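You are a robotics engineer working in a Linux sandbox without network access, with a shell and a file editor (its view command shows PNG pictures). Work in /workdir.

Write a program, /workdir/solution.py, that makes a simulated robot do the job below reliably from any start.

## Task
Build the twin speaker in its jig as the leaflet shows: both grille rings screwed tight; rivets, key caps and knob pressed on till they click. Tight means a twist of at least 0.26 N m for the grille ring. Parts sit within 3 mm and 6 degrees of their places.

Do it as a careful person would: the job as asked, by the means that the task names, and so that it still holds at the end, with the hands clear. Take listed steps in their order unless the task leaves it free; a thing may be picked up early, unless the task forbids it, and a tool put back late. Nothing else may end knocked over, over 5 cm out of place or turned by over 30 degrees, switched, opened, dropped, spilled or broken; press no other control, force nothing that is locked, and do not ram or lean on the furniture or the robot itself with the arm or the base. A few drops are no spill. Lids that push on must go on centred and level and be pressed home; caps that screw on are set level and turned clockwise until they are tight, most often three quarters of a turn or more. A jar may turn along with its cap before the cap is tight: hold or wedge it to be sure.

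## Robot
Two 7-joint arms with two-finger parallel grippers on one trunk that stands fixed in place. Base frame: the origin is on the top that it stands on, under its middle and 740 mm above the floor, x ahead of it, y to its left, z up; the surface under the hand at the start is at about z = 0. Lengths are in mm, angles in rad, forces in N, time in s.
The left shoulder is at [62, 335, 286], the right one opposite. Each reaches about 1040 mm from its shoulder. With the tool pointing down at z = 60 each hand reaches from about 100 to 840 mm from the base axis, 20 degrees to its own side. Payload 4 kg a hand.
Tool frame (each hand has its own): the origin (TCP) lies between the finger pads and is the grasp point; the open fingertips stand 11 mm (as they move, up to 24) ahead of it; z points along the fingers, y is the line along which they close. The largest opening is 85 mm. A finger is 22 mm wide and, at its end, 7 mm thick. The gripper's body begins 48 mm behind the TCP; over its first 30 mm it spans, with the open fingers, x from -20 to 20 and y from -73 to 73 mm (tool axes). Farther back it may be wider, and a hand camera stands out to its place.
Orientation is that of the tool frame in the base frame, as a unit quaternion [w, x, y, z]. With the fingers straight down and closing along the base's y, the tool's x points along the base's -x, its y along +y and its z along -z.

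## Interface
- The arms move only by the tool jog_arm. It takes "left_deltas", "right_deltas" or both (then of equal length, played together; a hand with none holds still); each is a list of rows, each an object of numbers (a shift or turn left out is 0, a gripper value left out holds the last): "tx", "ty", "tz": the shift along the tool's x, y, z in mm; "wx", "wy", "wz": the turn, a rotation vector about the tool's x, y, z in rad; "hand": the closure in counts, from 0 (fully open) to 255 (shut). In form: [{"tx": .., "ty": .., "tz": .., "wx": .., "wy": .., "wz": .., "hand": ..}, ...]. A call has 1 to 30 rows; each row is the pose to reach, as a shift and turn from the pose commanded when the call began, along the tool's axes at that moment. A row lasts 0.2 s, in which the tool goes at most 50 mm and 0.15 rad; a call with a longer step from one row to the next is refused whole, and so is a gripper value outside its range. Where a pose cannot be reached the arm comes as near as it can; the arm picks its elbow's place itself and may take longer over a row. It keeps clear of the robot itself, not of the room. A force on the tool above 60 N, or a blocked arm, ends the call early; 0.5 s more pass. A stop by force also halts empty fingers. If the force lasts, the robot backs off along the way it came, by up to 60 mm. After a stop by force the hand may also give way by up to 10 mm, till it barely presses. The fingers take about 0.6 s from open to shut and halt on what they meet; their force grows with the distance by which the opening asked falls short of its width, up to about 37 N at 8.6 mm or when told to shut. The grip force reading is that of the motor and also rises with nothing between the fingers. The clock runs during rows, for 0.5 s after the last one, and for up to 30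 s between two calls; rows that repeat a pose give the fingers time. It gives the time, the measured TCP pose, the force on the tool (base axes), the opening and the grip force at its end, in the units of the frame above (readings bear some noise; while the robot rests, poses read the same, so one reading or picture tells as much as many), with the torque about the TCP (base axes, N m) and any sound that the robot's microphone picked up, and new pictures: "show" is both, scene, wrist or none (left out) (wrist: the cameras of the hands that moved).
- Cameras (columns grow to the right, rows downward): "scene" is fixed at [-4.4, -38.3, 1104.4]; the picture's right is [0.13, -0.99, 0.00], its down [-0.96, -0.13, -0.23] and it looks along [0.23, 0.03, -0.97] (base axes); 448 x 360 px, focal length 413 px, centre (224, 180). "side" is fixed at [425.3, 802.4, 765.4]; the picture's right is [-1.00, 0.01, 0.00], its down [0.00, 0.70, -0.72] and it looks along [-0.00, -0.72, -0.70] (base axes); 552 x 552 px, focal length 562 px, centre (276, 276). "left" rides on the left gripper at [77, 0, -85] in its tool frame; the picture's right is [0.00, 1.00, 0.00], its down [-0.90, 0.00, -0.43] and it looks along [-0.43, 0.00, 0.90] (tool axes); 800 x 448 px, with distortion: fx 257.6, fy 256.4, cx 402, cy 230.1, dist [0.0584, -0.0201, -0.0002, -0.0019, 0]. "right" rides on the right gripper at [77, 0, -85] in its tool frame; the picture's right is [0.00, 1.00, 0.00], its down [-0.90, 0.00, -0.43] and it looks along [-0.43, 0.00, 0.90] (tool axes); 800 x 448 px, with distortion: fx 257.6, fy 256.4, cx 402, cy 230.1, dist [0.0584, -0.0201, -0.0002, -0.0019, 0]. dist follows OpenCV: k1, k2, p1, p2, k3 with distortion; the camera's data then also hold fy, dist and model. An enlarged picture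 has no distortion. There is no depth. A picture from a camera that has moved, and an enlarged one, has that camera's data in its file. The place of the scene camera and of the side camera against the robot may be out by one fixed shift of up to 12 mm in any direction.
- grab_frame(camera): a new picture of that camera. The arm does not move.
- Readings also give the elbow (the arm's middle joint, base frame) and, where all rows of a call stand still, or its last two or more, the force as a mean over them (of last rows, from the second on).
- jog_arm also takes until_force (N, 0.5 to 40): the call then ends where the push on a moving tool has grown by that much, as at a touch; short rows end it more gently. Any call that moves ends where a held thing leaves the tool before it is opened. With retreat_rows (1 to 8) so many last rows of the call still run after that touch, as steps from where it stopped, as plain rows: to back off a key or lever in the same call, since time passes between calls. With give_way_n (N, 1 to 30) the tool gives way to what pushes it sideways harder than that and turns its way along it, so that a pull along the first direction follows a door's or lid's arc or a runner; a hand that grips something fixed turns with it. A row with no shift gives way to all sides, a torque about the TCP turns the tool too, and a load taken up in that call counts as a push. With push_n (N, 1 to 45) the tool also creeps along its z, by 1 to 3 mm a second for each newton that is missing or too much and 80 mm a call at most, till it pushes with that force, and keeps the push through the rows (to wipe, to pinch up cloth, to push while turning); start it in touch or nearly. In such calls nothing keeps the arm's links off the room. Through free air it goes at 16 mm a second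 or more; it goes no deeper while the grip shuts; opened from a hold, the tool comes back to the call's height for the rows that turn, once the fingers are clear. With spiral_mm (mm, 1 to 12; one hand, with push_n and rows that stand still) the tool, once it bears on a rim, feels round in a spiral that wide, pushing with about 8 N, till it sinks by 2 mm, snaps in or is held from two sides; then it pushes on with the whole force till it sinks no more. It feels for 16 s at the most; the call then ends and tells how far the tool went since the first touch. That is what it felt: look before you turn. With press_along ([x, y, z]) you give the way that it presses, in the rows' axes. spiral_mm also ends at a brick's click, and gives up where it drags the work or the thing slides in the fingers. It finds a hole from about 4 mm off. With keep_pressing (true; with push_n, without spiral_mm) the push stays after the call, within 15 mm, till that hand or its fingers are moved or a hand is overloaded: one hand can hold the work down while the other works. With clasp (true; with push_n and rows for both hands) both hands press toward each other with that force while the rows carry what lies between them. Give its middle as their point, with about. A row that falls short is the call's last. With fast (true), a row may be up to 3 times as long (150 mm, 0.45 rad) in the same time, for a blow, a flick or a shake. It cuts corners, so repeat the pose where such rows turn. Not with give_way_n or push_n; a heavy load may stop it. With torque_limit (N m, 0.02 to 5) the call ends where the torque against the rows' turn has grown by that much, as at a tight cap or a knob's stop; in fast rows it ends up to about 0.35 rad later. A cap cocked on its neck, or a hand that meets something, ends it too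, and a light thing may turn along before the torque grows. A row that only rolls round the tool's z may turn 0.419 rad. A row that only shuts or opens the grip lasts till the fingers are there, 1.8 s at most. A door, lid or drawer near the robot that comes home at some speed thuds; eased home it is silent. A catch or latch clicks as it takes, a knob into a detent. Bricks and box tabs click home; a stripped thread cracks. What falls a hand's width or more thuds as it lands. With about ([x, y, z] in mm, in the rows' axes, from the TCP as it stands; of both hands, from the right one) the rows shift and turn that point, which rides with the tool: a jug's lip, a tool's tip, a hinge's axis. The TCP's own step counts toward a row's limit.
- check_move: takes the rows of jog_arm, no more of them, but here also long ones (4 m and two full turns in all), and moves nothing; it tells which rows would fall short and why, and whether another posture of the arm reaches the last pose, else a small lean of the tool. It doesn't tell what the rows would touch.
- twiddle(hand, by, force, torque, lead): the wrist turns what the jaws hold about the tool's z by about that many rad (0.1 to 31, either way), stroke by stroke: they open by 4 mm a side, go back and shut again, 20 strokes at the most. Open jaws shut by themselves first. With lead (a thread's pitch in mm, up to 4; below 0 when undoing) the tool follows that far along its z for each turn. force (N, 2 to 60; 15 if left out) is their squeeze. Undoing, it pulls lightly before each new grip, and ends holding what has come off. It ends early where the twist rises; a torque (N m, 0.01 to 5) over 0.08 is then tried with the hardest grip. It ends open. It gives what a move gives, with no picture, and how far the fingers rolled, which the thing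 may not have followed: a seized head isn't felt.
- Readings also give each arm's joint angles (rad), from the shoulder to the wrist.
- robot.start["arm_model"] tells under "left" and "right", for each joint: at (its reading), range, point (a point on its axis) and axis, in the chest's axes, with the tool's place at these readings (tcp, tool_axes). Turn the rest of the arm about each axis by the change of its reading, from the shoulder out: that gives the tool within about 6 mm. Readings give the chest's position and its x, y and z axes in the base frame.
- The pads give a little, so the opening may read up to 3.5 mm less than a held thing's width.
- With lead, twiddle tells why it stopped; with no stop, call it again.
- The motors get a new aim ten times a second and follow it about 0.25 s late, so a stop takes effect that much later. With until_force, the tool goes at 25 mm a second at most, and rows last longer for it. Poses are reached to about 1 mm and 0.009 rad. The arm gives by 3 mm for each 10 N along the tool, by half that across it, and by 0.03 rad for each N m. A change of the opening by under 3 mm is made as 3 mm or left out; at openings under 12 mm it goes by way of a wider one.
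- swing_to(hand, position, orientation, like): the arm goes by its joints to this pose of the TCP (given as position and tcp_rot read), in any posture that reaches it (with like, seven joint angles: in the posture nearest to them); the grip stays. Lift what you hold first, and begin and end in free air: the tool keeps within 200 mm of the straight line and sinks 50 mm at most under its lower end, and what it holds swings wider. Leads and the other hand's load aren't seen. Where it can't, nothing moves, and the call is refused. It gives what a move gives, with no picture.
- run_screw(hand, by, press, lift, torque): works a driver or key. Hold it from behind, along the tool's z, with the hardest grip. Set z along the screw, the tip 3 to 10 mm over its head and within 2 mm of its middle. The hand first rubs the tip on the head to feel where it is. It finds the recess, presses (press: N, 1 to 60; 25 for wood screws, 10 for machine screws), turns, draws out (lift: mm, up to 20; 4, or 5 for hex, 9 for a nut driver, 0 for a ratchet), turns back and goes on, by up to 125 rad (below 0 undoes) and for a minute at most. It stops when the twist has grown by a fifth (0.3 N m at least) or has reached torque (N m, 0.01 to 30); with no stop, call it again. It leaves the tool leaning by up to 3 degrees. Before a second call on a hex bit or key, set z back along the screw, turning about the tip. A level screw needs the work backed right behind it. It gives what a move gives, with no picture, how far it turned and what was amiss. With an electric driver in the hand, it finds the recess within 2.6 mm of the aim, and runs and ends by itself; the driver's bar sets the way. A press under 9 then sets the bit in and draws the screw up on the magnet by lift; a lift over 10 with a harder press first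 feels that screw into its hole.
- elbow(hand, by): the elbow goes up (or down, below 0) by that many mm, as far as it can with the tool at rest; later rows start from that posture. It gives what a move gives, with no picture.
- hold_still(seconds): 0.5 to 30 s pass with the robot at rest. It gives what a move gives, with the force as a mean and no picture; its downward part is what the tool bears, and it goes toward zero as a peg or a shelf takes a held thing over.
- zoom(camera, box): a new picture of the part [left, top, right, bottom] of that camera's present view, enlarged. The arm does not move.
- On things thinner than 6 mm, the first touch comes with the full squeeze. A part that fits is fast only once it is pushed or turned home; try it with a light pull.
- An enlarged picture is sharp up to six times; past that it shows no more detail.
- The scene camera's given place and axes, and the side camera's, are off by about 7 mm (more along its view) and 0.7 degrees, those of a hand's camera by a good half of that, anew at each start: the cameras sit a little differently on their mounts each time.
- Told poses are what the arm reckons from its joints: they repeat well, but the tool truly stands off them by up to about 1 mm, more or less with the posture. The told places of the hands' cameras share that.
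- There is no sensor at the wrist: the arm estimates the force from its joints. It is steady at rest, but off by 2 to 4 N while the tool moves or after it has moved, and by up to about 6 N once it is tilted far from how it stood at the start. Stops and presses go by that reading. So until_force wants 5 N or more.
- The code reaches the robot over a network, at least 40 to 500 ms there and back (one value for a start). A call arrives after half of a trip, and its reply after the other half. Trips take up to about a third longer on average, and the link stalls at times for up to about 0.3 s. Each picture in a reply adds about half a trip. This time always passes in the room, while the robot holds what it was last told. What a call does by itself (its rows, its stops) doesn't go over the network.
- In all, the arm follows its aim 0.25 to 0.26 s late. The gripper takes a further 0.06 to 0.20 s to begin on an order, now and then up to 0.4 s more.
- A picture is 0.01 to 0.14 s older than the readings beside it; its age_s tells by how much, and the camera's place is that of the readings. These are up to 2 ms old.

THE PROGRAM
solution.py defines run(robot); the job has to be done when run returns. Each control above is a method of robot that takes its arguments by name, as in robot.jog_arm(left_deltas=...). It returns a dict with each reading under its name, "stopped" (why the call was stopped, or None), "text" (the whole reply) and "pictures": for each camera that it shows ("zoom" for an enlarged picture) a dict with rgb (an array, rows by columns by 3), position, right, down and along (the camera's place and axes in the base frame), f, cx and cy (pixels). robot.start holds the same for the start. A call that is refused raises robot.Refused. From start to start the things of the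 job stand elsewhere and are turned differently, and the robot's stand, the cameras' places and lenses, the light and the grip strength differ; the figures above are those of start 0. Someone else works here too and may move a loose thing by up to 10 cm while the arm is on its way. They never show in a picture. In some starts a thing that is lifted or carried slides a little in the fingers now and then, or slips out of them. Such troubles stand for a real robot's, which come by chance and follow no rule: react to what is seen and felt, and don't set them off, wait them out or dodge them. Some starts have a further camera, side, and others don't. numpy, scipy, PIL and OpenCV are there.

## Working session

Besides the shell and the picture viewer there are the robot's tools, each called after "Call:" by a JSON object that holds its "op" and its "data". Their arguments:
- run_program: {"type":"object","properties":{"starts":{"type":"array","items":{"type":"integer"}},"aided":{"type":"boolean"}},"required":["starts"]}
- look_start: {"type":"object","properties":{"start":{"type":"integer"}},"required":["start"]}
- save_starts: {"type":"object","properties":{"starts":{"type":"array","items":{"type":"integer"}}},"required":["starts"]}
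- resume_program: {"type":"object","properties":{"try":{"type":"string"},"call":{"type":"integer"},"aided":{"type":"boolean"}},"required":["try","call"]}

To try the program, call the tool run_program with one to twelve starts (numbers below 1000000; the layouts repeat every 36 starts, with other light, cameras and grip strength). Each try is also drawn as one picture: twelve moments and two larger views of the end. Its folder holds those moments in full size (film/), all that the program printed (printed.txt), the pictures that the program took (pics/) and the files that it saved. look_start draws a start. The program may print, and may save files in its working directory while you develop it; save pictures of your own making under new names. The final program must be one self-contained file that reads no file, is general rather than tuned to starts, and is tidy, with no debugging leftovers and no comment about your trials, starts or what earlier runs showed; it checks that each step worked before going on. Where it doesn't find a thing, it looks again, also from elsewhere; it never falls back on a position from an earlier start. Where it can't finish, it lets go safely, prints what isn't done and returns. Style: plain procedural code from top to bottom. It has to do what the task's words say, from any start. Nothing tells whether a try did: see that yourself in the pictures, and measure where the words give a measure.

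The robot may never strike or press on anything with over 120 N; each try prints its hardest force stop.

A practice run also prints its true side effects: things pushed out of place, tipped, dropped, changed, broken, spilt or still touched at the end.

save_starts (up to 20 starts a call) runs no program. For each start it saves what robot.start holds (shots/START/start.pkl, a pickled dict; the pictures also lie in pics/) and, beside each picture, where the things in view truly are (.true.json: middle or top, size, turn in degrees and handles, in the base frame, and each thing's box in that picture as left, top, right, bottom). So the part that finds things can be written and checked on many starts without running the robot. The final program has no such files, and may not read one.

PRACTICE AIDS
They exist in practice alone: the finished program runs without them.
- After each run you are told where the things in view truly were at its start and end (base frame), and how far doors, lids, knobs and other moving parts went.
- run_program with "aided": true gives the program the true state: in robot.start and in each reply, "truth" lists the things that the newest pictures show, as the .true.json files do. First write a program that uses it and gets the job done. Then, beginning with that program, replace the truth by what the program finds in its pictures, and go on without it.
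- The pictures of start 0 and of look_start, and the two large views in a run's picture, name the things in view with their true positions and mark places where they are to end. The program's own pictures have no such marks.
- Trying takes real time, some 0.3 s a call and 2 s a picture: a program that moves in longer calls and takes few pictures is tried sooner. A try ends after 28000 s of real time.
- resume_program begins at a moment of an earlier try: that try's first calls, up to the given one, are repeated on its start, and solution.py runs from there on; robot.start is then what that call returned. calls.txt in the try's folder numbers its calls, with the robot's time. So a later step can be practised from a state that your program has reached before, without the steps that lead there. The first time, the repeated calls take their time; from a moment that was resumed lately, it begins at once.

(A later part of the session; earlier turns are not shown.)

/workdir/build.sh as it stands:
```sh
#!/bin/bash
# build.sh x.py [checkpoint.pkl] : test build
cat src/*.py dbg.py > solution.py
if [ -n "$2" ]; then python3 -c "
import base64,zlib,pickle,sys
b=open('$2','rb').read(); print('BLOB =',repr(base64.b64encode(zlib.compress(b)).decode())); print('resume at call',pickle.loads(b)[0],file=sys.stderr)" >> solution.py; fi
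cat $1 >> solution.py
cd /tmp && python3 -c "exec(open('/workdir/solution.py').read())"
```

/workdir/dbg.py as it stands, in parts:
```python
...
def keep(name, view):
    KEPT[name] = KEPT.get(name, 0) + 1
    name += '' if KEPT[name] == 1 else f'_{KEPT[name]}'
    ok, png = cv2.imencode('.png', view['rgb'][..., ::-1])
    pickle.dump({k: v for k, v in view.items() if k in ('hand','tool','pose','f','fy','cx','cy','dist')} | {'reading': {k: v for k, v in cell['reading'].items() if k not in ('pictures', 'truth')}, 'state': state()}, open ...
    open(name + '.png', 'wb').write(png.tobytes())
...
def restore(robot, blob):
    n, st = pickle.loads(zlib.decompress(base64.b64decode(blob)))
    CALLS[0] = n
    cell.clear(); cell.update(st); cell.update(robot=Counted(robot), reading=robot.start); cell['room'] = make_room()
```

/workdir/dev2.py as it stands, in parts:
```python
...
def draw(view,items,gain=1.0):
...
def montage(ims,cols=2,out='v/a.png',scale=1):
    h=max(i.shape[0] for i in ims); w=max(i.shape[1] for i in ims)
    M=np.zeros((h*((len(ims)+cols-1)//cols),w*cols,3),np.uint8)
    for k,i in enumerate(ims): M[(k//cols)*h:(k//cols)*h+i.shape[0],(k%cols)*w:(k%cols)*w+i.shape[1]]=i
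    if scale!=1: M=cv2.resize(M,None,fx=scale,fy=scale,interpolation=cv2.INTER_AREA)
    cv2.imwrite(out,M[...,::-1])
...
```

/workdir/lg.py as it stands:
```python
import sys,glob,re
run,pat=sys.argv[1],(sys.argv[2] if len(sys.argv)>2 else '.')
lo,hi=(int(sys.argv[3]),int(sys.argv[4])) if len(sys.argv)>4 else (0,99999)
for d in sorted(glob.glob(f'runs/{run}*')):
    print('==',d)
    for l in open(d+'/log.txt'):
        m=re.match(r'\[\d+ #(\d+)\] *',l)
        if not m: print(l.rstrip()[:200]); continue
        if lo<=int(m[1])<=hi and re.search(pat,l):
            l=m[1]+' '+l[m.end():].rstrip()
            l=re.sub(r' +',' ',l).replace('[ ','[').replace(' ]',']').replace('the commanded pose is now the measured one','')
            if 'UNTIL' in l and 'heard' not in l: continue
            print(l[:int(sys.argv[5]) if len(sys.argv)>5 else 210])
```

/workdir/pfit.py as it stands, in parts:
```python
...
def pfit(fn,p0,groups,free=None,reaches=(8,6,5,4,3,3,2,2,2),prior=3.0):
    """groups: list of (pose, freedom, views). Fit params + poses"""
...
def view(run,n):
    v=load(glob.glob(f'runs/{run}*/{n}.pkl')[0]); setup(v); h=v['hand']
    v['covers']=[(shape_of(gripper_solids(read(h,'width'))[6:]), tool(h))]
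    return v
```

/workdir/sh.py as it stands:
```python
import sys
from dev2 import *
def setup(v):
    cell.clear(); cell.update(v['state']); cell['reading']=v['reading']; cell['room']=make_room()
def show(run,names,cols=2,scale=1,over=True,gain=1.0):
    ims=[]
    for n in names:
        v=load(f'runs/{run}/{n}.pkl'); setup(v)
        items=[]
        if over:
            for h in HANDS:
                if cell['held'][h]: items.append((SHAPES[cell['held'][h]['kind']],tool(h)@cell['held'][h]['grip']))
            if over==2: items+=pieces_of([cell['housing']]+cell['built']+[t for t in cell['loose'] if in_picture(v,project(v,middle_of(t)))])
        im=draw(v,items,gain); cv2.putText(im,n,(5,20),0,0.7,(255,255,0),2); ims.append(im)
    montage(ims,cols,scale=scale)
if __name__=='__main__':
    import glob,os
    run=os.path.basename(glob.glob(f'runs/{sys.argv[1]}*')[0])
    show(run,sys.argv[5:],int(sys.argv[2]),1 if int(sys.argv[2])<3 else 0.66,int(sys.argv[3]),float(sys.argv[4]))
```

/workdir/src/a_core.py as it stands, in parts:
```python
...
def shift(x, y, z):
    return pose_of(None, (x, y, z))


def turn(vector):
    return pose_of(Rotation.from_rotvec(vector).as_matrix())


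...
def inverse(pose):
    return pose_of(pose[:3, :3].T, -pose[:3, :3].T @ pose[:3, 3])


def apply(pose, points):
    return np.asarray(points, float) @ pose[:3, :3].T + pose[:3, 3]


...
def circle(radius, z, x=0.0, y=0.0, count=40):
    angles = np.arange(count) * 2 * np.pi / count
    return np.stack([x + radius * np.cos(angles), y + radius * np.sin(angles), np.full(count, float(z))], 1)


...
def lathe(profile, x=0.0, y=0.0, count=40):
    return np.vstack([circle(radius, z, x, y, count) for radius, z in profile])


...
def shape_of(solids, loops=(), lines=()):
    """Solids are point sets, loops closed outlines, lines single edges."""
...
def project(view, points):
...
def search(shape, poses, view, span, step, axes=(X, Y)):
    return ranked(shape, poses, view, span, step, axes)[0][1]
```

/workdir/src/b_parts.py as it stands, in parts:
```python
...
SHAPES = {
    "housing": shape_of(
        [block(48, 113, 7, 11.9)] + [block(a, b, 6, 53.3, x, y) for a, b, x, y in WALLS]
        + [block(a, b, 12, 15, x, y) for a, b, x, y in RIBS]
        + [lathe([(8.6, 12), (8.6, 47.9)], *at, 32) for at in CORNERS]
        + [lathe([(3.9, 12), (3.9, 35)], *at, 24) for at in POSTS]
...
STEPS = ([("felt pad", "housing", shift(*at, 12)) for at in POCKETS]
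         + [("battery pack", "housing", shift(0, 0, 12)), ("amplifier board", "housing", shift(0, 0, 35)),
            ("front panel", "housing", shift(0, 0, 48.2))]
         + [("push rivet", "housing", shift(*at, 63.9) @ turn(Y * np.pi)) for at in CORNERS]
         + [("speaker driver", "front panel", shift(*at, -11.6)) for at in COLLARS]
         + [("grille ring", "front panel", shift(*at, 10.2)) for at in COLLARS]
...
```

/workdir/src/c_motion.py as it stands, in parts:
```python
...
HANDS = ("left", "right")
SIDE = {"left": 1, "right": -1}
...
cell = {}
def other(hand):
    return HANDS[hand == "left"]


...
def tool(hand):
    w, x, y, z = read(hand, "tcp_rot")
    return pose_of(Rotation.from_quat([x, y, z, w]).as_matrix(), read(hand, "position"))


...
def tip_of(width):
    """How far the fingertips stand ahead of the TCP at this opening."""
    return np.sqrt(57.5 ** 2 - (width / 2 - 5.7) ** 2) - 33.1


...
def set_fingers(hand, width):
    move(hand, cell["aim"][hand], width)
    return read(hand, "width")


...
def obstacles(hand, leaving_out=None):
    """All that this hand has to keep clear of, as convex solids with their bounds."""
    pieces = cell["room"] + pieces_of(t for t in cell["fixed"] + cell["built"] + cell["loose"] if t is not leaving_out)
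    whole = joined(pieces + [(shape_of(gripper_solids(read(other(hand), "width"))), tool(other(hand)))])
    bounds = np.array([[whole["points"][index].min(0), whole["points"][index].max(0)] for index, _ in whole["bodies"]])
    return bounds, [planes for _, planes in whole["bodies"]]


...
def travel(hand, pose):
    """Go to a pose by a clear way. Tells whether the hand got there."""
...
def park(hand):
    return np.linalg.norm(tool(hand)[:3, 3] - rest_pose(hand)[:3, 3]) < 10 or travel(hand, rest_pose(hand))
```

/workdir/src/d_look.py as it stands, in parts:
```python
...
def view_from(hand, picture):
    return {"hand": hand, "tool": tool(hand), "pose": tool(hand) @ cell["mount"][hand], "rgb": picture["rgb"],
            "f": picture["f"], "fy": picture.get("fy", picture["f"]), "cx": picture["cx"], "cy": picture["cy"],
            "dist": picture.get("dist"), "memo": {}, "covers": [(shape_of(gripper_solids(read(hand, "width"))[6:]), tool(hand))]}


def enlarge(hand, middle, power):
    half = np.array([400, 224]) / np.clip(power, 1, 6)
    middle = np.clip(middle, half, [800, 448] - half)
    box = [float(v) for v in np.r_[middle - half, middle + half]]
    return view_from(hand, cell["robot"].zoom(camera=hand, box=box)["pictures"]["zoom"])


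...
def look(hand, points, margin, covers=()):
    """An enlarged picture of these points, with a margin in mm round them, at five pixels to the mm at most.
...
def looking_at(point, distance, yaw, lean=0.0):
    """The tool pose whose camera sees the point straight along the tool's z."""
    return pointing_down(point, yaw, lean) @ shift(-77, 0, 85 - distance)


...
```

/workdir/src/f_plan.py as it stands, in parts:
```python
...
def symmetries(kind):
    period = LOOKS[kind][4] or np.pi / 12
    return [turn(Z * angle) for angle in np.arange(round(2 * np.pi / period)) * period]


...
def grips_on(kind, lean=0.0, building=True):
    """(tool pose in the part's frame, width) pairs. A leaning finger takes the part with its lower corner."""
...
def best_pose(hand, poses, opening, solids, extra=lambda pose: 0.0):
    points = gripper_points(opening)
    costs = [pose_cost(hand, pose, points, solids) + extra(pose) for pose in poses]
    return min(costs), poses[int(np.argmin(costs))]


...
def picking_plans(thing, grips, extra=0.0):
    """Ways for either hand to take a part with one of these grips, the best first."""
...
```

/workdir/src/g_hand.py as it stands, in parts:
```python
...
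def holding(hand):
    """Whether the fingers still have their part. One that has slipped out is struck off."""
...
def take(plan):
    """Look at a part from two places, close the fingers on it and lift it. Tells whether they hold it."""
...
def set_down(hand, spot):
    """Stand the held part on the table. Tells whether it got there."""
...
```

View /workdir/v/a.png

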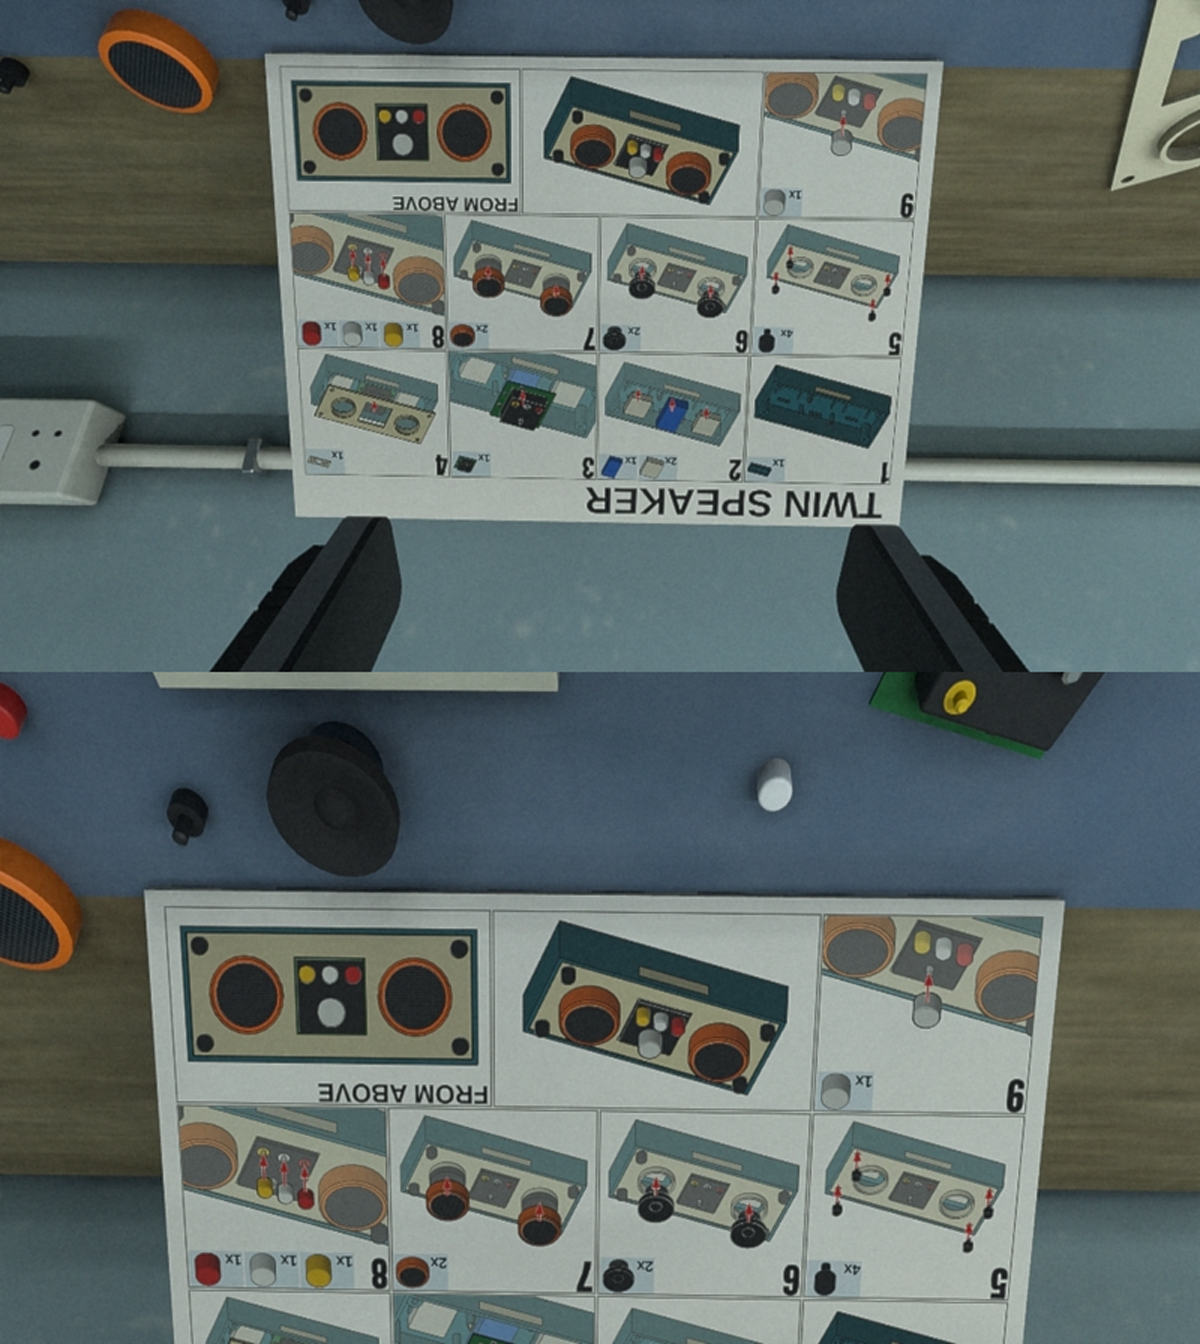

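```bash
cd /workdir; python3 lg.py 020 'look[12]' | python3 -c "
import sys,re,collections
d=collections.defaultdict(list)
for l in sys.stdin:
    m=re.match(r'\d+ (look\d) ([a-z ]+) ([\d.]+)',l)
    if m: d[m[2],m[1]].append(float(m[3]))
for k in sorted(d): print(k,sorted(d[k]))
"; python3 lg.py 020_start36 'LOST|left the' 0 9999 260;  grep -A1 LOST runs/020_start36/log.txt runs/020_start40/log.txt | cut -c1-220; grep checkpoint runs/020_start38/log.txt | tr '\n' ' '
```

```text
('amplifier board', 'look1') [0.97, 0.98, 0.98, 0.99, 0.99, 0.99]
('amplifier board', 'look2') [0.95, 0.95, 0.96, 0.97, 0.97, 0.98]
('battery pack', 'look1') [0.86, 0.95, 0.98, 0.98, 0.99, 0.99, 1.0, 1.0, 1.0, 1.0]
('battery pack', 'look2') [0.88, 0.88, 0.97, 0.99, 1.0, 1.0, 1.0, 1.0, 1.0, 1.0]
('felt pad', 'look1') [0.43, 0.5, 0.53, 0.55, 0.58, 0.99, 0.99, 1.0, 1.0, 1.0, 1.0, 1.0, 1.0, 1.0, 1.0, 1.0, 1.0, 1.0, 1.0, 1.0, 1.0, 1.0, 1.0, 1.0]
('felt pad', 'look2') [0.01, 0.37, 0.38, 0.38, 0.59, 0.59, 0.9, 0.98, 0.98, 0.99, 0.99, 0.99, 0.99, 0.99, 0.99, 0.99, 0.99, 1.0, 1.0, 1.0, 1.0, 1.0]
('front panel', 'look1') [0.59, 0.59, 0.6, 0.98, 0.99, 0.99, 1.0, 1.0, 1.0, 1.0]
('front panel', 'look2') [0.37, 0.39, 0.39, 0.8, 0.81, 0.82, 0.83, 0.85, 0.86, 0.94]
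('grille ring', 'look1') [1.0, 1.0, 1.0, 1.0, 1.0, 1.0, 1.0, 1.0, 1.0]
('grille ring', 'look2') [0.81, 0.96, 0.99, 1.0, 1.0, 1.0, 1.0, 1.0, 1.0]
('knob', 'look1') [0.58, 0.7, 0.72, 0.73]
('knob', 'look2') [0.77, 0.79, 0.88, 0.88]
('push rivet', 'look1') [0.92, 0.92, 0.93, 0.94, 0.94, 0.95, 0.96, 0.96, 0.96, 0.97, 0.97, 0.99]
('push rivet', 'look2') [0.68, 0.88, 0.88, 0.89, 0.89, 0.89, 0.9, 0.9, 0.92, 0.93, 0.94, 0.95]
('red key cap', 'look1') [0.84, 1.0, 1.0, 1.0]
('red key cap', 'look2') [0.96, 0.98, 1.0, 1.0]
('speaker driver', 'look1') [0.97, 1.0, 1.0, 1.0, 1.0, 1.0, 1.0]
('speaker driver', 'look2') [0.63, 0.94, 0.97, 0.97, 0.97, 0.98, 0.99]
('white key cap', 'look1') [1.0, 1.0, 1.0, 1.0]
('white key cap', 'look2') [0.53, 0.95, 0.99, 1.0]
('yellow key cap', 'look1') [0.95, 1.0, 1.0]
('yellow key cap', 'look2') [1.0, 1.0, 1.0]
== runs/020_start36
159 >> jog_arm ['stopped in row 4 (left hand): the held thing left the tool; ']
159 LOST amplifier board
223 >> swing_to ['stopped (left hand): the held thing left the tool; ']
223 LOST front panel
runs/020_start36/log.txt:[309 #159] LOST amplifier board
runs/020_start36/log.txt-[309 #159]   left [449.9, 133.4, 65.3] F [1.5, 3.4, -1.8] T [-0.68, 0.42, 0.08] w 38.3 2.6
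--
runs/020_start36/log.txt:[415 #223] LOST front panel
runs/020_start36/log.txt-[415 #223]   left [324.3, -46.7, 131.3] F [2.1, 0.1, -0.9] T [-0.04, 0.33, -0.08] w 0.0 24.6
--
runs/020_start40/log.txt:[435 #218] LOST front panel
runs/020_start40/log.txt-[435 #218]   left [323.0, 242.8, 130.5] F [-1.2, 0.6, -1.4] T [-0.02, -0.23, -0.25] w 0.0 19.1
[108 #42] checkpoint 0 [160 #76] checkpoint 1 [225 #112] checkpoint 2 [302 #151] checkpoint 3 [395 #189] checkpoint 4 [422 #208] checkpoint 5 [510 #251] checkpoint 6 [591 #289] checkpoint 7 [690 #346] checkpoint 8 [775 #384] checkpoint 9 [811 #404] checkpoint 10 [869 #440] checkpoint 11 [991 #484] checkpoint 12 [1076 #510] checkpoint 13 [1105 #531] checkpoint 14 [1138 #552] checkpoint 15 [1164 #572] checkpoint 16 [1196 #594] checkpoint 17 
```

```bash
cd /workdir; cat > x1.py <<'EOF'
def run(robot):
    restore(robot, BLOB)
    for h in HANDS: park(h)
    H = cell['housing']['pose']
    L = [t for t in cell['fixed'] if t['kind'] == 'leaflet'][0]['pose']
    for name, y, up in (('L2', 50, 200), ('L4', -140, 200), ('Ltop', -130, 40)):
        p = apply(L, np.array([0.49, 0, 0.87]) * up + Y * y)
        if travel('left', looking_at(p + [-110, 0, 0], 260, np.pi)):
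            v = view_from('left', cell['lens']['left'])
            keep(name, enlarge('left', project(v, p), 5))
    park('left')
    for k in (9, 11, 13, 14, 16):
        step = STEPS[k]
        plan = picking_plans([t for t in cell['loose'] if t['kind'] == step[0]][0], grips_on(step[0]))[0]
        giver = plan['hand']; taker = other(giver); spot = plan['thing']['pose']
        if not (park(taker) and take(plan)): continue
        held = cell['held'][giver]
        meet = shift(*H[:2, 3], 0) @ shift(140, 0, 125) @ turn(X * -SIDE[giver] * np.pi / 2)
        cost, pose = best_pose(giver, [meet @ twin @ inverse(held["grip"]) for twin in symmetries(step[0])], held["width"], obstacles(giver), lambda pose: 20 * (pose[2, 2] - pose[2, 0]))
        if travel(giver, pose):
            part = tool(giver) @ held['grip']
            goal = max((part @ twin @ shift(0, 0, 8 - tip_of(14)) for twin in symmetries(step[0])), key=lambda pose: pose[2, 0])
            set_fingers(taker, 85)
            if travel(taker, goal @ shift(-40, 0, -70)):
                keep(f'under{k}', look(taker, apply(part, SHAPES[step[0]]['points']), 8))
            park(taker)
        if holding(giver): set_down(giver, spot)
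EOF
./build.sh x1.py runs/020_start38/cp_9.pkl
```

```text
resume at call 384
```

Call:
{"op": "resume_program", "data": {"try": "020_start38", "call": 384}}

```text
start 38: the program ran to its end; ended at 1171 s after 179 calls; force stops 0; side effects: none; picture: runs/021_start38/film.png
truly, at the start (base frame, mm): battery pack middle [169.0, 267.0, 10.0], turned 33.0 degrees; felt pad middle [286.0, 300.0, 8.0], turned -167.0 degrees; felt pad middle [148.0, 463.0, 8.0], turned 31.0 degrees; amplifier board middle [454.0, 260.0, 15.0], turned -68.0 degrees; front panel middle [393.0, 467.0, 7.0], turned -62.0 degrees; speaker driver middle [418.0, -176.0, 17.0], turned 138.0 degrees; speaker driver middle [535.0, -287.0, 17.0], turned 147.0 degrees; grille ring middle [195.0, -154.0, 10.0], turned 141.0 degrees; grille ring middle [238.0, -280.0, 10.0], turned 176.0 degrees; push rivet middle [439.0, -87.0, 12.0], turned 34.0 degrees; push rivet middle [474.0, -201.0, 12.0], turned 154.0 degrees; push rivet middle [316.0, -166.0, 12.0], turned -68.0 degrees; push rivet middle [454.0, -286.0, 12.0], turned 173.0 degrees; red key cap middle [525.0, 51.0, 6.0], turned -159.0 degrees; white key cap middle [396.0, 40.0, 6.0], turned -142.0 degrees; yellow key cap middle [364.0, -100.0, 6.0], turned -99.0 degrees
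truly, at the end (base frame, mm): battery pack middle [310.0, 90.0, 22.0], turned -90.0 degrees; felt pad middle [311.0, 158.0, 20.0], turned 90.0 degrees; felt pad middle [311.0, 21.0, 20.0], turned 90.0 degrees; amplifier board middle [311.0, 90.0, 50.0], turned -90.0 degrees; front panel middle [311.0, 90.0, 55.0], turned -90.0 degrees; speaker driver middle [418.0, -176.0, 17.0], turned 138.0 degrees; speaker driver middle [536.0, -287.0, 17.0], turned 146.0 degrees; grille ring middle [195.0, -154.0, 10.0], turned 141.0 degrees; grille ring middle [239.0, -279.0, 10.0], turned 176.0 degrees; push rivet middle [347.0, -11.0, 53.0], turned -170.0 degrees; push rivet middle [347.0, 191.0, 53.0], turned 86.0 degrees; push rivet middle [275.0, -11.0, 53.0], turned 22.0 degrees; push rivet middle [275.0, 191.0, 53.0], turned 143.0 degrees; red key cap middle [525.0, 50.0, 6.0], turned -158.0 degrees; white key cap middle [396.0, 40.0, 6.0], turned -142.0 degrees; yellow key cap middle [364.0, -100.0, 6.0], turned -99.0 degrees
```

```bash
cd /workdir; ls runs/021_start38 | grep -E 'L|under' | tr '\n' ' '; python3 sh.py 021 2 0 1.3 L2 L4 under9 under11 under13 under16
```

```text
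L2.pkl L2.png L4.pkl L4.png Ltop.pkl Ltop.png under11.pkl under11.png under13.pkl under13.png under14.pkl under14.png under16.pkl under16.png under9.pkl under9.png 
```

View /workdir/v/a.png

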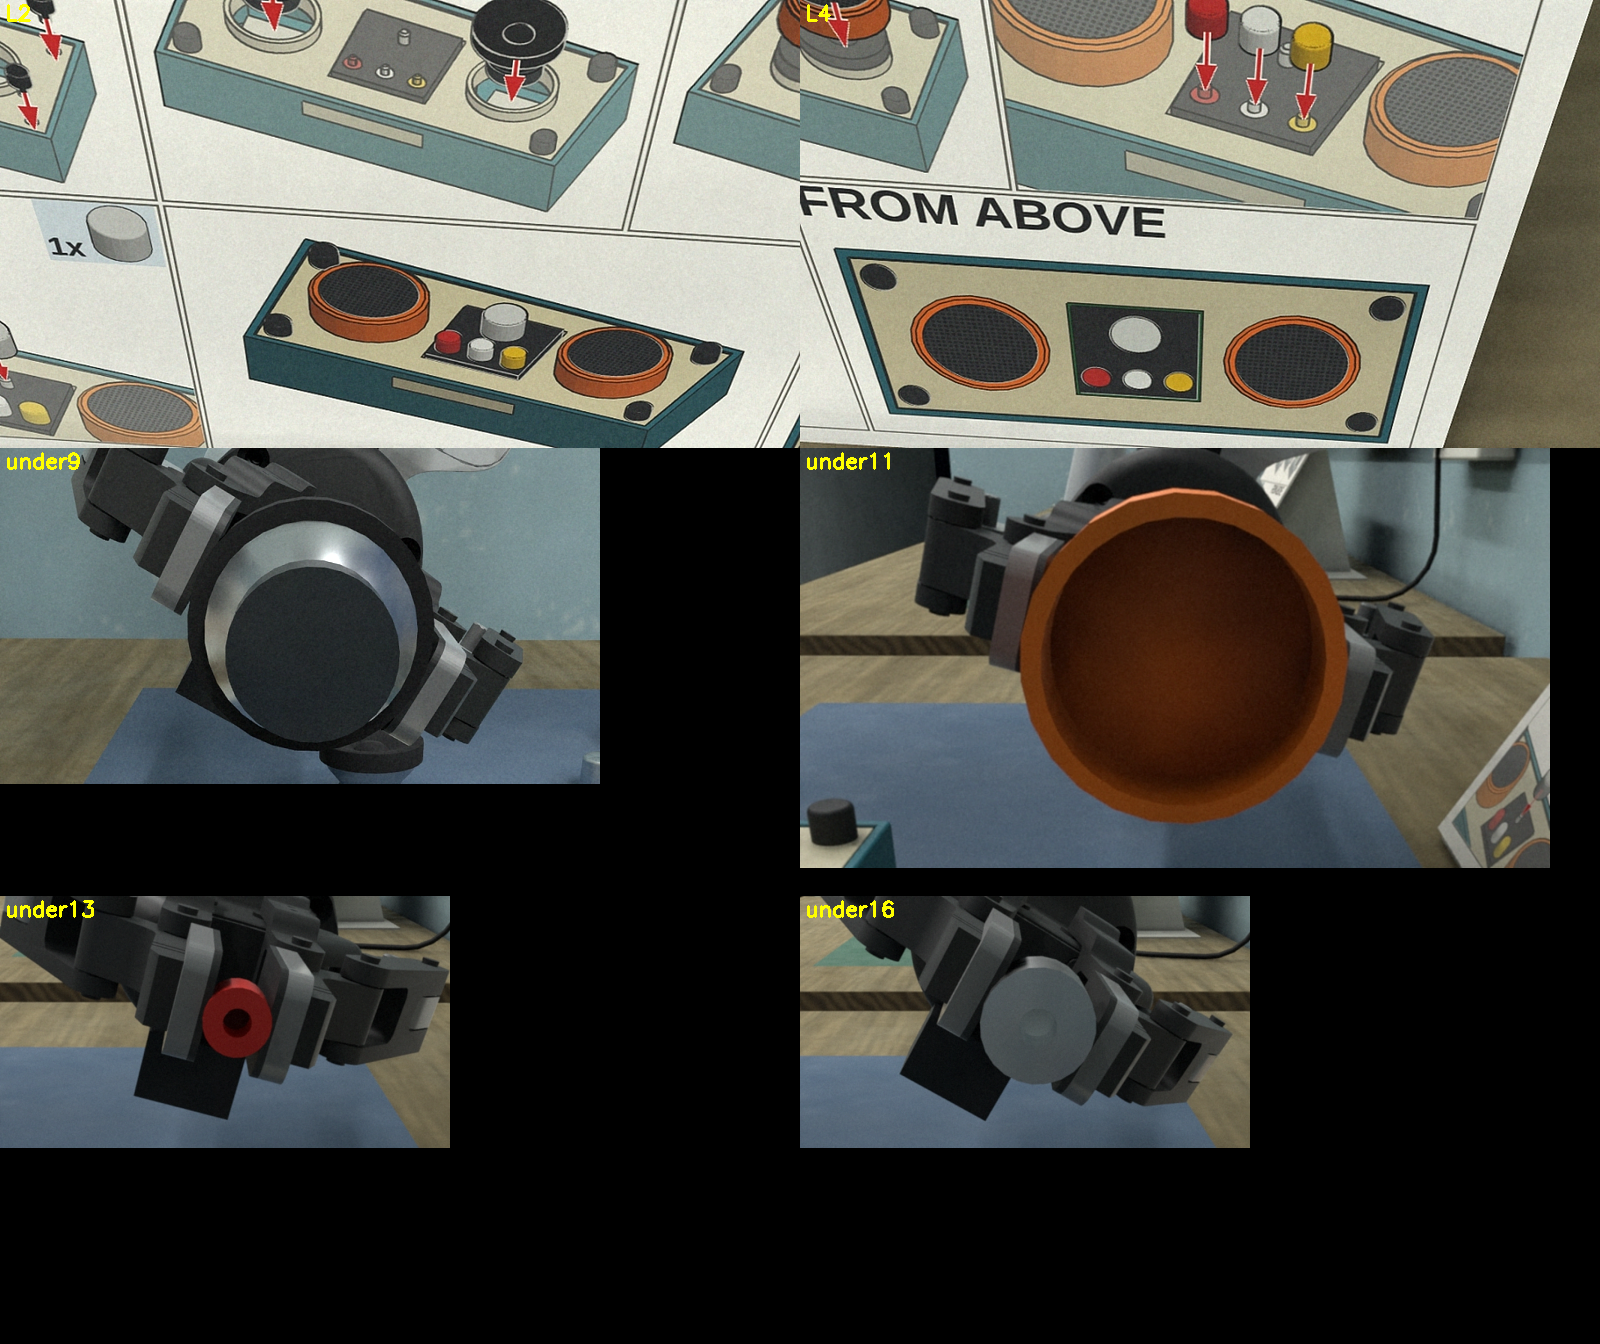

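```bash
cd /workdir; cat > t18.py <<'EOF'
from pfit import *
def held_pose(v):
    g=other(v['hand']); return tool(g)@cell['held'][g]['grip']
ims=[]
def drv(rm,hm,rc0,rc1,hc,rf): return shape_of([lathe([(rm,0),(rm,hm)]),lathe([(rc0,hm),(rc1,hc)]),lathe([(rf,hc),(rf,33.3)])],[circle(rm,0),circle(rc1,hc),circle(rf,33.3)])
v=view('021','under9'); P=held_pose(v); P=search(drv(15.1,12.6,14.7,20.7,24.4,23.85),[P],v,4,.5,(X,Z))
g=[(P,[2,2,2,.03,.03,0],[v])]
for s in (38,41,42):
    for n in (9,10):
        try: vs=[view(f'020_start{s}',f'take{n}{ab}') for ab in 'ab']
        except Exception as e: continue
        t=min([t for t in cell['loose'] if t['kind']=='speaker driver'],key=lambda t:np.linalg.norm(t['pose'][:2,3]-vs[1]['tool'][:2,3]))
        g.append((t['pose'],[2,2,.7,0,0,0],vs))
S,ps=pfit(drv,dict(rm=15.1,hm=12.6,rc0=14.7,rc1=20.7,hc=24.4,rf=23.85),g,prior=1)
ims+=[draw(v,[(S,ps[0])],1.5),draw(g[1][2][0],[(S,ps[1])],1.8)]
def knob(r,h0,rt,h): return shape_of([lathe([(r,0),(r,h0),(rt,h)])],[circle(rt,h)])
g=[]
for s in (38,41,42):
    vs=[view(f'020_start{s}',f'take16{ab}') for ab in 'ab']
    t=[t for t in cell['loose'] if t['kind']=='knob'][0]
    g.append((t['pose'],[2,2,.5,0,0,0],vs))
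S,ps=pfit(knob,dict(r=10.9,h0=15.8,rt=9.7,h=17),g,prior=1,reaches=(5,4,3,3,2,2,2))
ims+=[draw(g[k][2][j],[(S,ps[k])],1.0) for k in (0,1) for j in (0,1)]
for n,kind,r0 in (('under11','grille ring',25.2),('under13','red key cap',2.7),('under16','knob',3.4)):
    v=view('021',n); P=held_pose(v); base=SHAPES[kind]; cloud=base['points'][base['bodies'][0][0]]; R=cloud[:,0].max()
    fn=lambda r: shape_of([cloud],[circle(r,0),circle(R,0)])
    P=search(fn(r0),[P],v,4,.5,(X,Z))
    S,ps=pfit(fn,dict(r=r0),[(P,[2,2,2,.03,.03,0],[v])],prior=1); ims.append(draw(v,[(S,ps[0])],1.3))
montage(ims,3,scale=.66)
EOF
python3 t18.py | grep found
```

```text
found 0.9237534672890874 {'rm': 14.72, 'hm': 12.71, 'rc0': 14.7, 'rc1': 20.47, 'hc': 24.09, 'rf': 23.94}
found 0.7250712250712251 {'r': 10.93, 'h0': 15.12, 'rt': 9.74, 'h': 17.35}
found 0.9868620515411825 {'r': 25.28}
found 0.9561643835616438 {'r': 2.66}
found 0.8605851979345955 {'r': 3.55}
```

View /workdir/v/a.png

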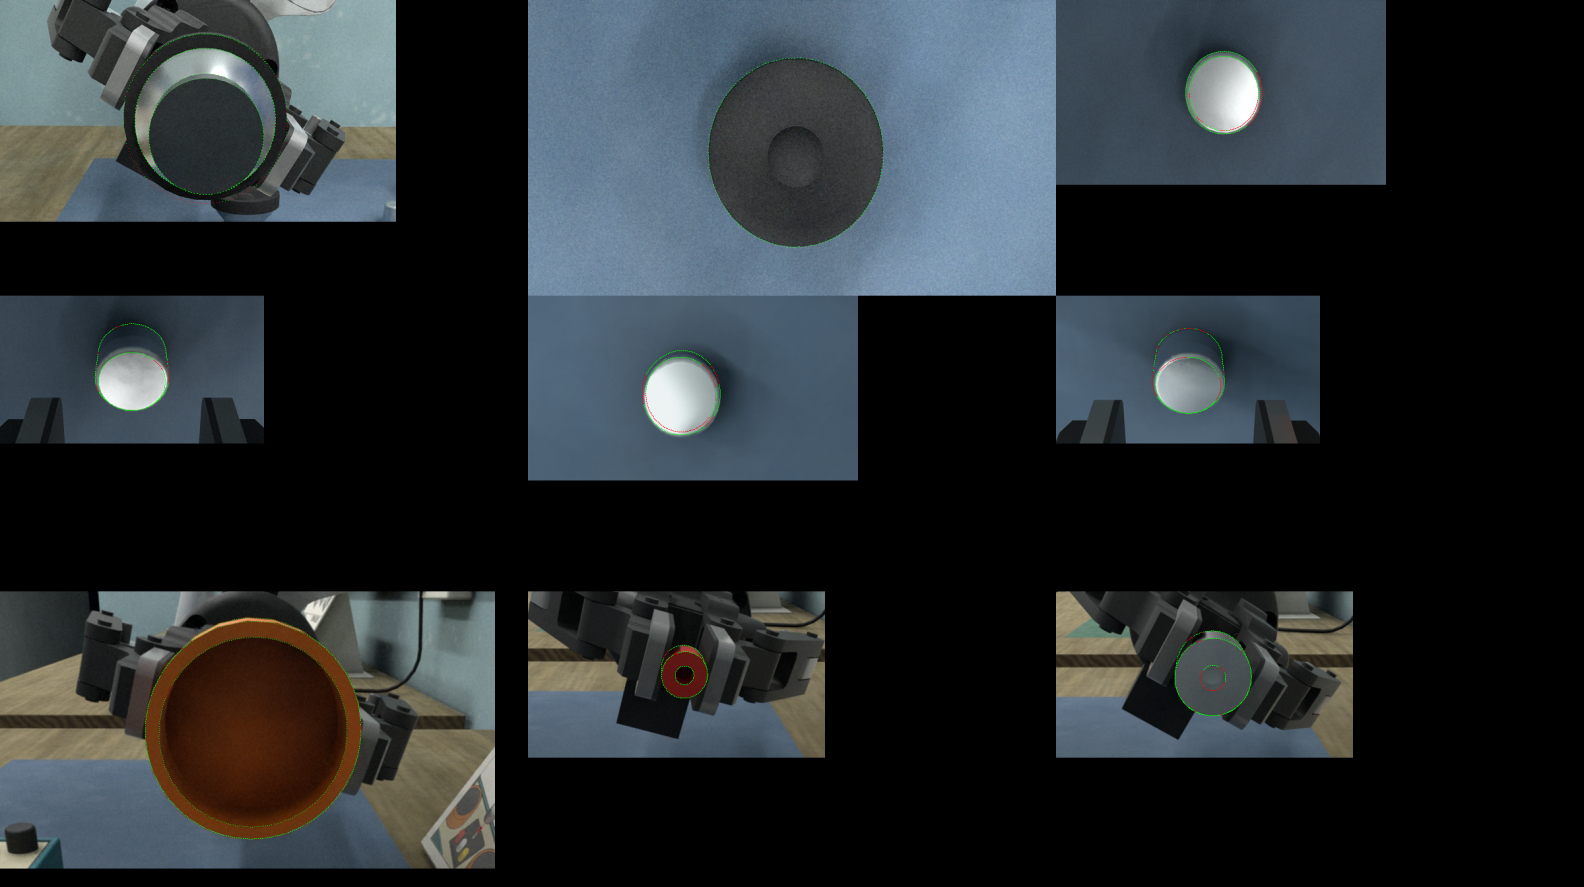

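```bash
cd /workdir; cat > t19.py <<'EOF'
from pfit import *
ims=[]
def knob(rl,hl): return shape_of([lathe([(10.9,0),(10.9,15.4),(10.5,16.4),(9.4,17)])],[circle(rl,hl)])
g=[]
for s in (38,41,42):
    vs=[view(f'020_start{s}',f'take16{ab}') for ab in 'ab']
    t=[t for t in cell['loose'] if t['kind']=='knob'][0]
    g.append((t['pose'],[2,2,.5,0,0,0],vs))
for s in (38,41,42):
    v=view(f'020_start{s}','held16'); h=v['hand']
    g.append((tool(h)@cell['held'][h]['grip'],[2,2,2,0,0,0],[v]))
S,ps=pfit(knob,dict(rl=10.4,hl=16.5),g,prior=.5,reaches=(5,4,3,3,2,2,2))
def crop(v,p):
    im=draw(v,[(S,p)],1.0); c=project(v,apply(p,[0,0,9])).astype(int)
    im=np.pad(im,((100,100),(100,100),(0,0)))[c[1]+15:c[1]+185,c[0]+20:c[0]+180]
    return cv2.resize(im,None,fx=2,fy=2,interpolation=cv2.INTER_NEAREST)
ims=[crop(v,p) for (_,_,vs),p in zip(g,ps) for v in vs]
montage(ims,5)
EOF
python3 t19.py
```

```text
found 0.8643460455592527 {'rl': 10.68, 'hl': 16.15}
   [ 301.57 -199.78   -1.15] [ 0.17 -0.14 -1.15] [0. 0. 0.]
   [ 406.91 -128.2    -0.3 ] [-0.55 -0.77 -0.3 ] [0. 0. 0.]
   [ 461.53 -120.54   -0.84] [-0.56 -0.69 -0.84] [0. 0. 0.]
   [322.19  89.9   81.79] [-0.1   0.08  0.06] [0. 0. 0.]
   [320.59  90.55  81.19] [-1.41 -0.74 -0.77] [0. 0. 0.]
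   [320.64  89.46  80.25] [-1.07 -0.6  -0.5 ] [0. 0. 0.]
```

View /workdir/v/a.png

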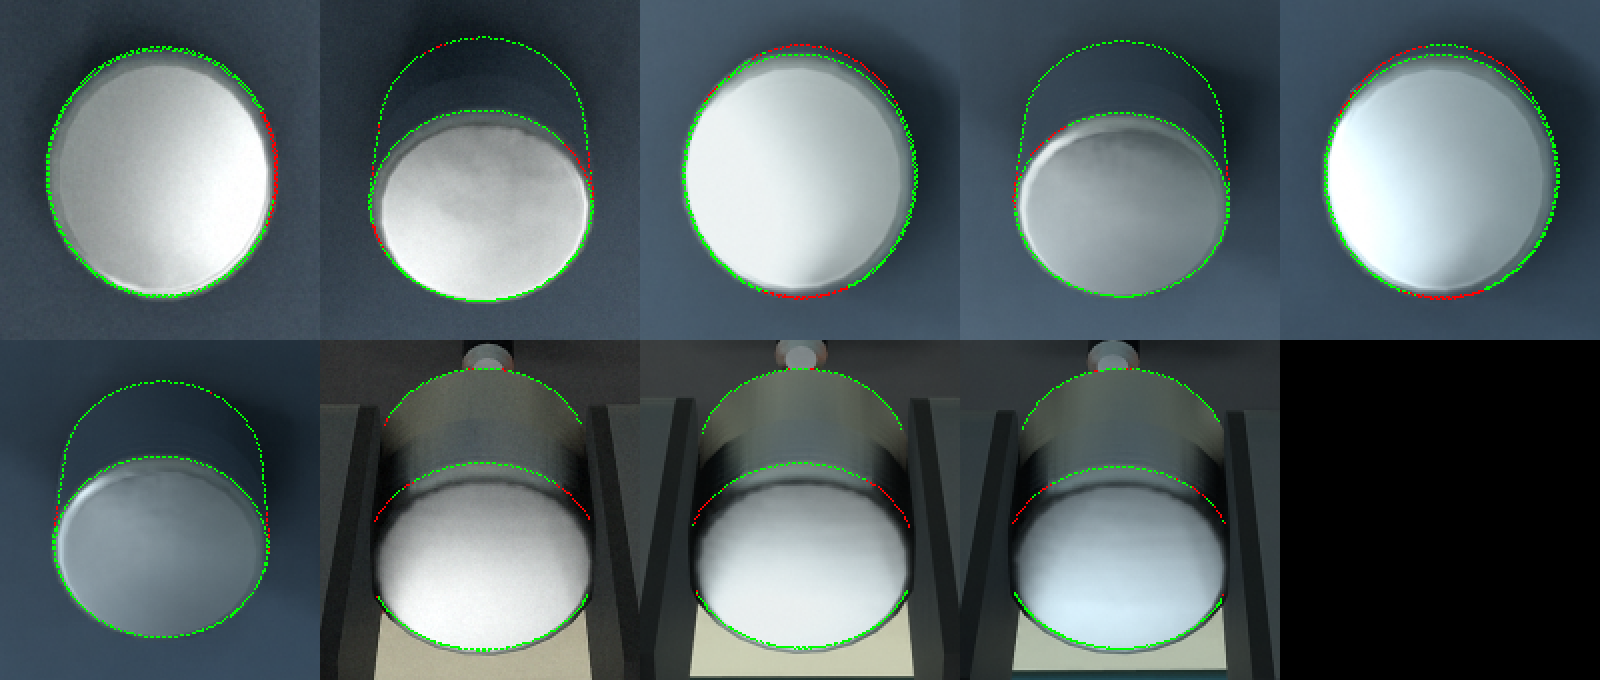

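```bash
cd /workdir; sed -i 's/^def knob(rl,hl).*/def knob(r,h0,rt,h): return shape_of([lathe([(r,0),(r,h0),(rt,h)])],[circle(r,h0),circle(rt,h)])/; s/dict(rl=10.4,hl=16.5)/dict(r=10.9,h0=15.8,rt=9.7,h=17)/; s/reaches=(5,4,3,3,2,2,2)/reaches=(4,3,3,2,2,2,2,2)/' t19.py; python3 t19.py
```

```text
found 0.8097967691505993 {'r': 10.68, 'h0': 16.06, 'rt': 9.67, 'h': 17.52}
   [ 301.61 -199.76   -1.  ] [ 0.21 -0.12 -1.  ] [0. 0. 0.]
   [ 407.76 -127.52    1.36] [ 0.3  -0.09  1.36] [0. 0. 0.]
   [ 461.59 -120.48   -0.66] [-0.5  -0.63 -0.66] [0. 0. 0.]
   [322.44  89.8   81.97] [-0.07 -0.18  0.24] [0. 0. 0.]
   [320.98  90.44  81.54] [-1.01 -0.64 -0.43] [0. 0. 0.]
   [320.9   89.45  80.39] [-0.84 -0.47 -0.36] [0. 0. 0.]
```

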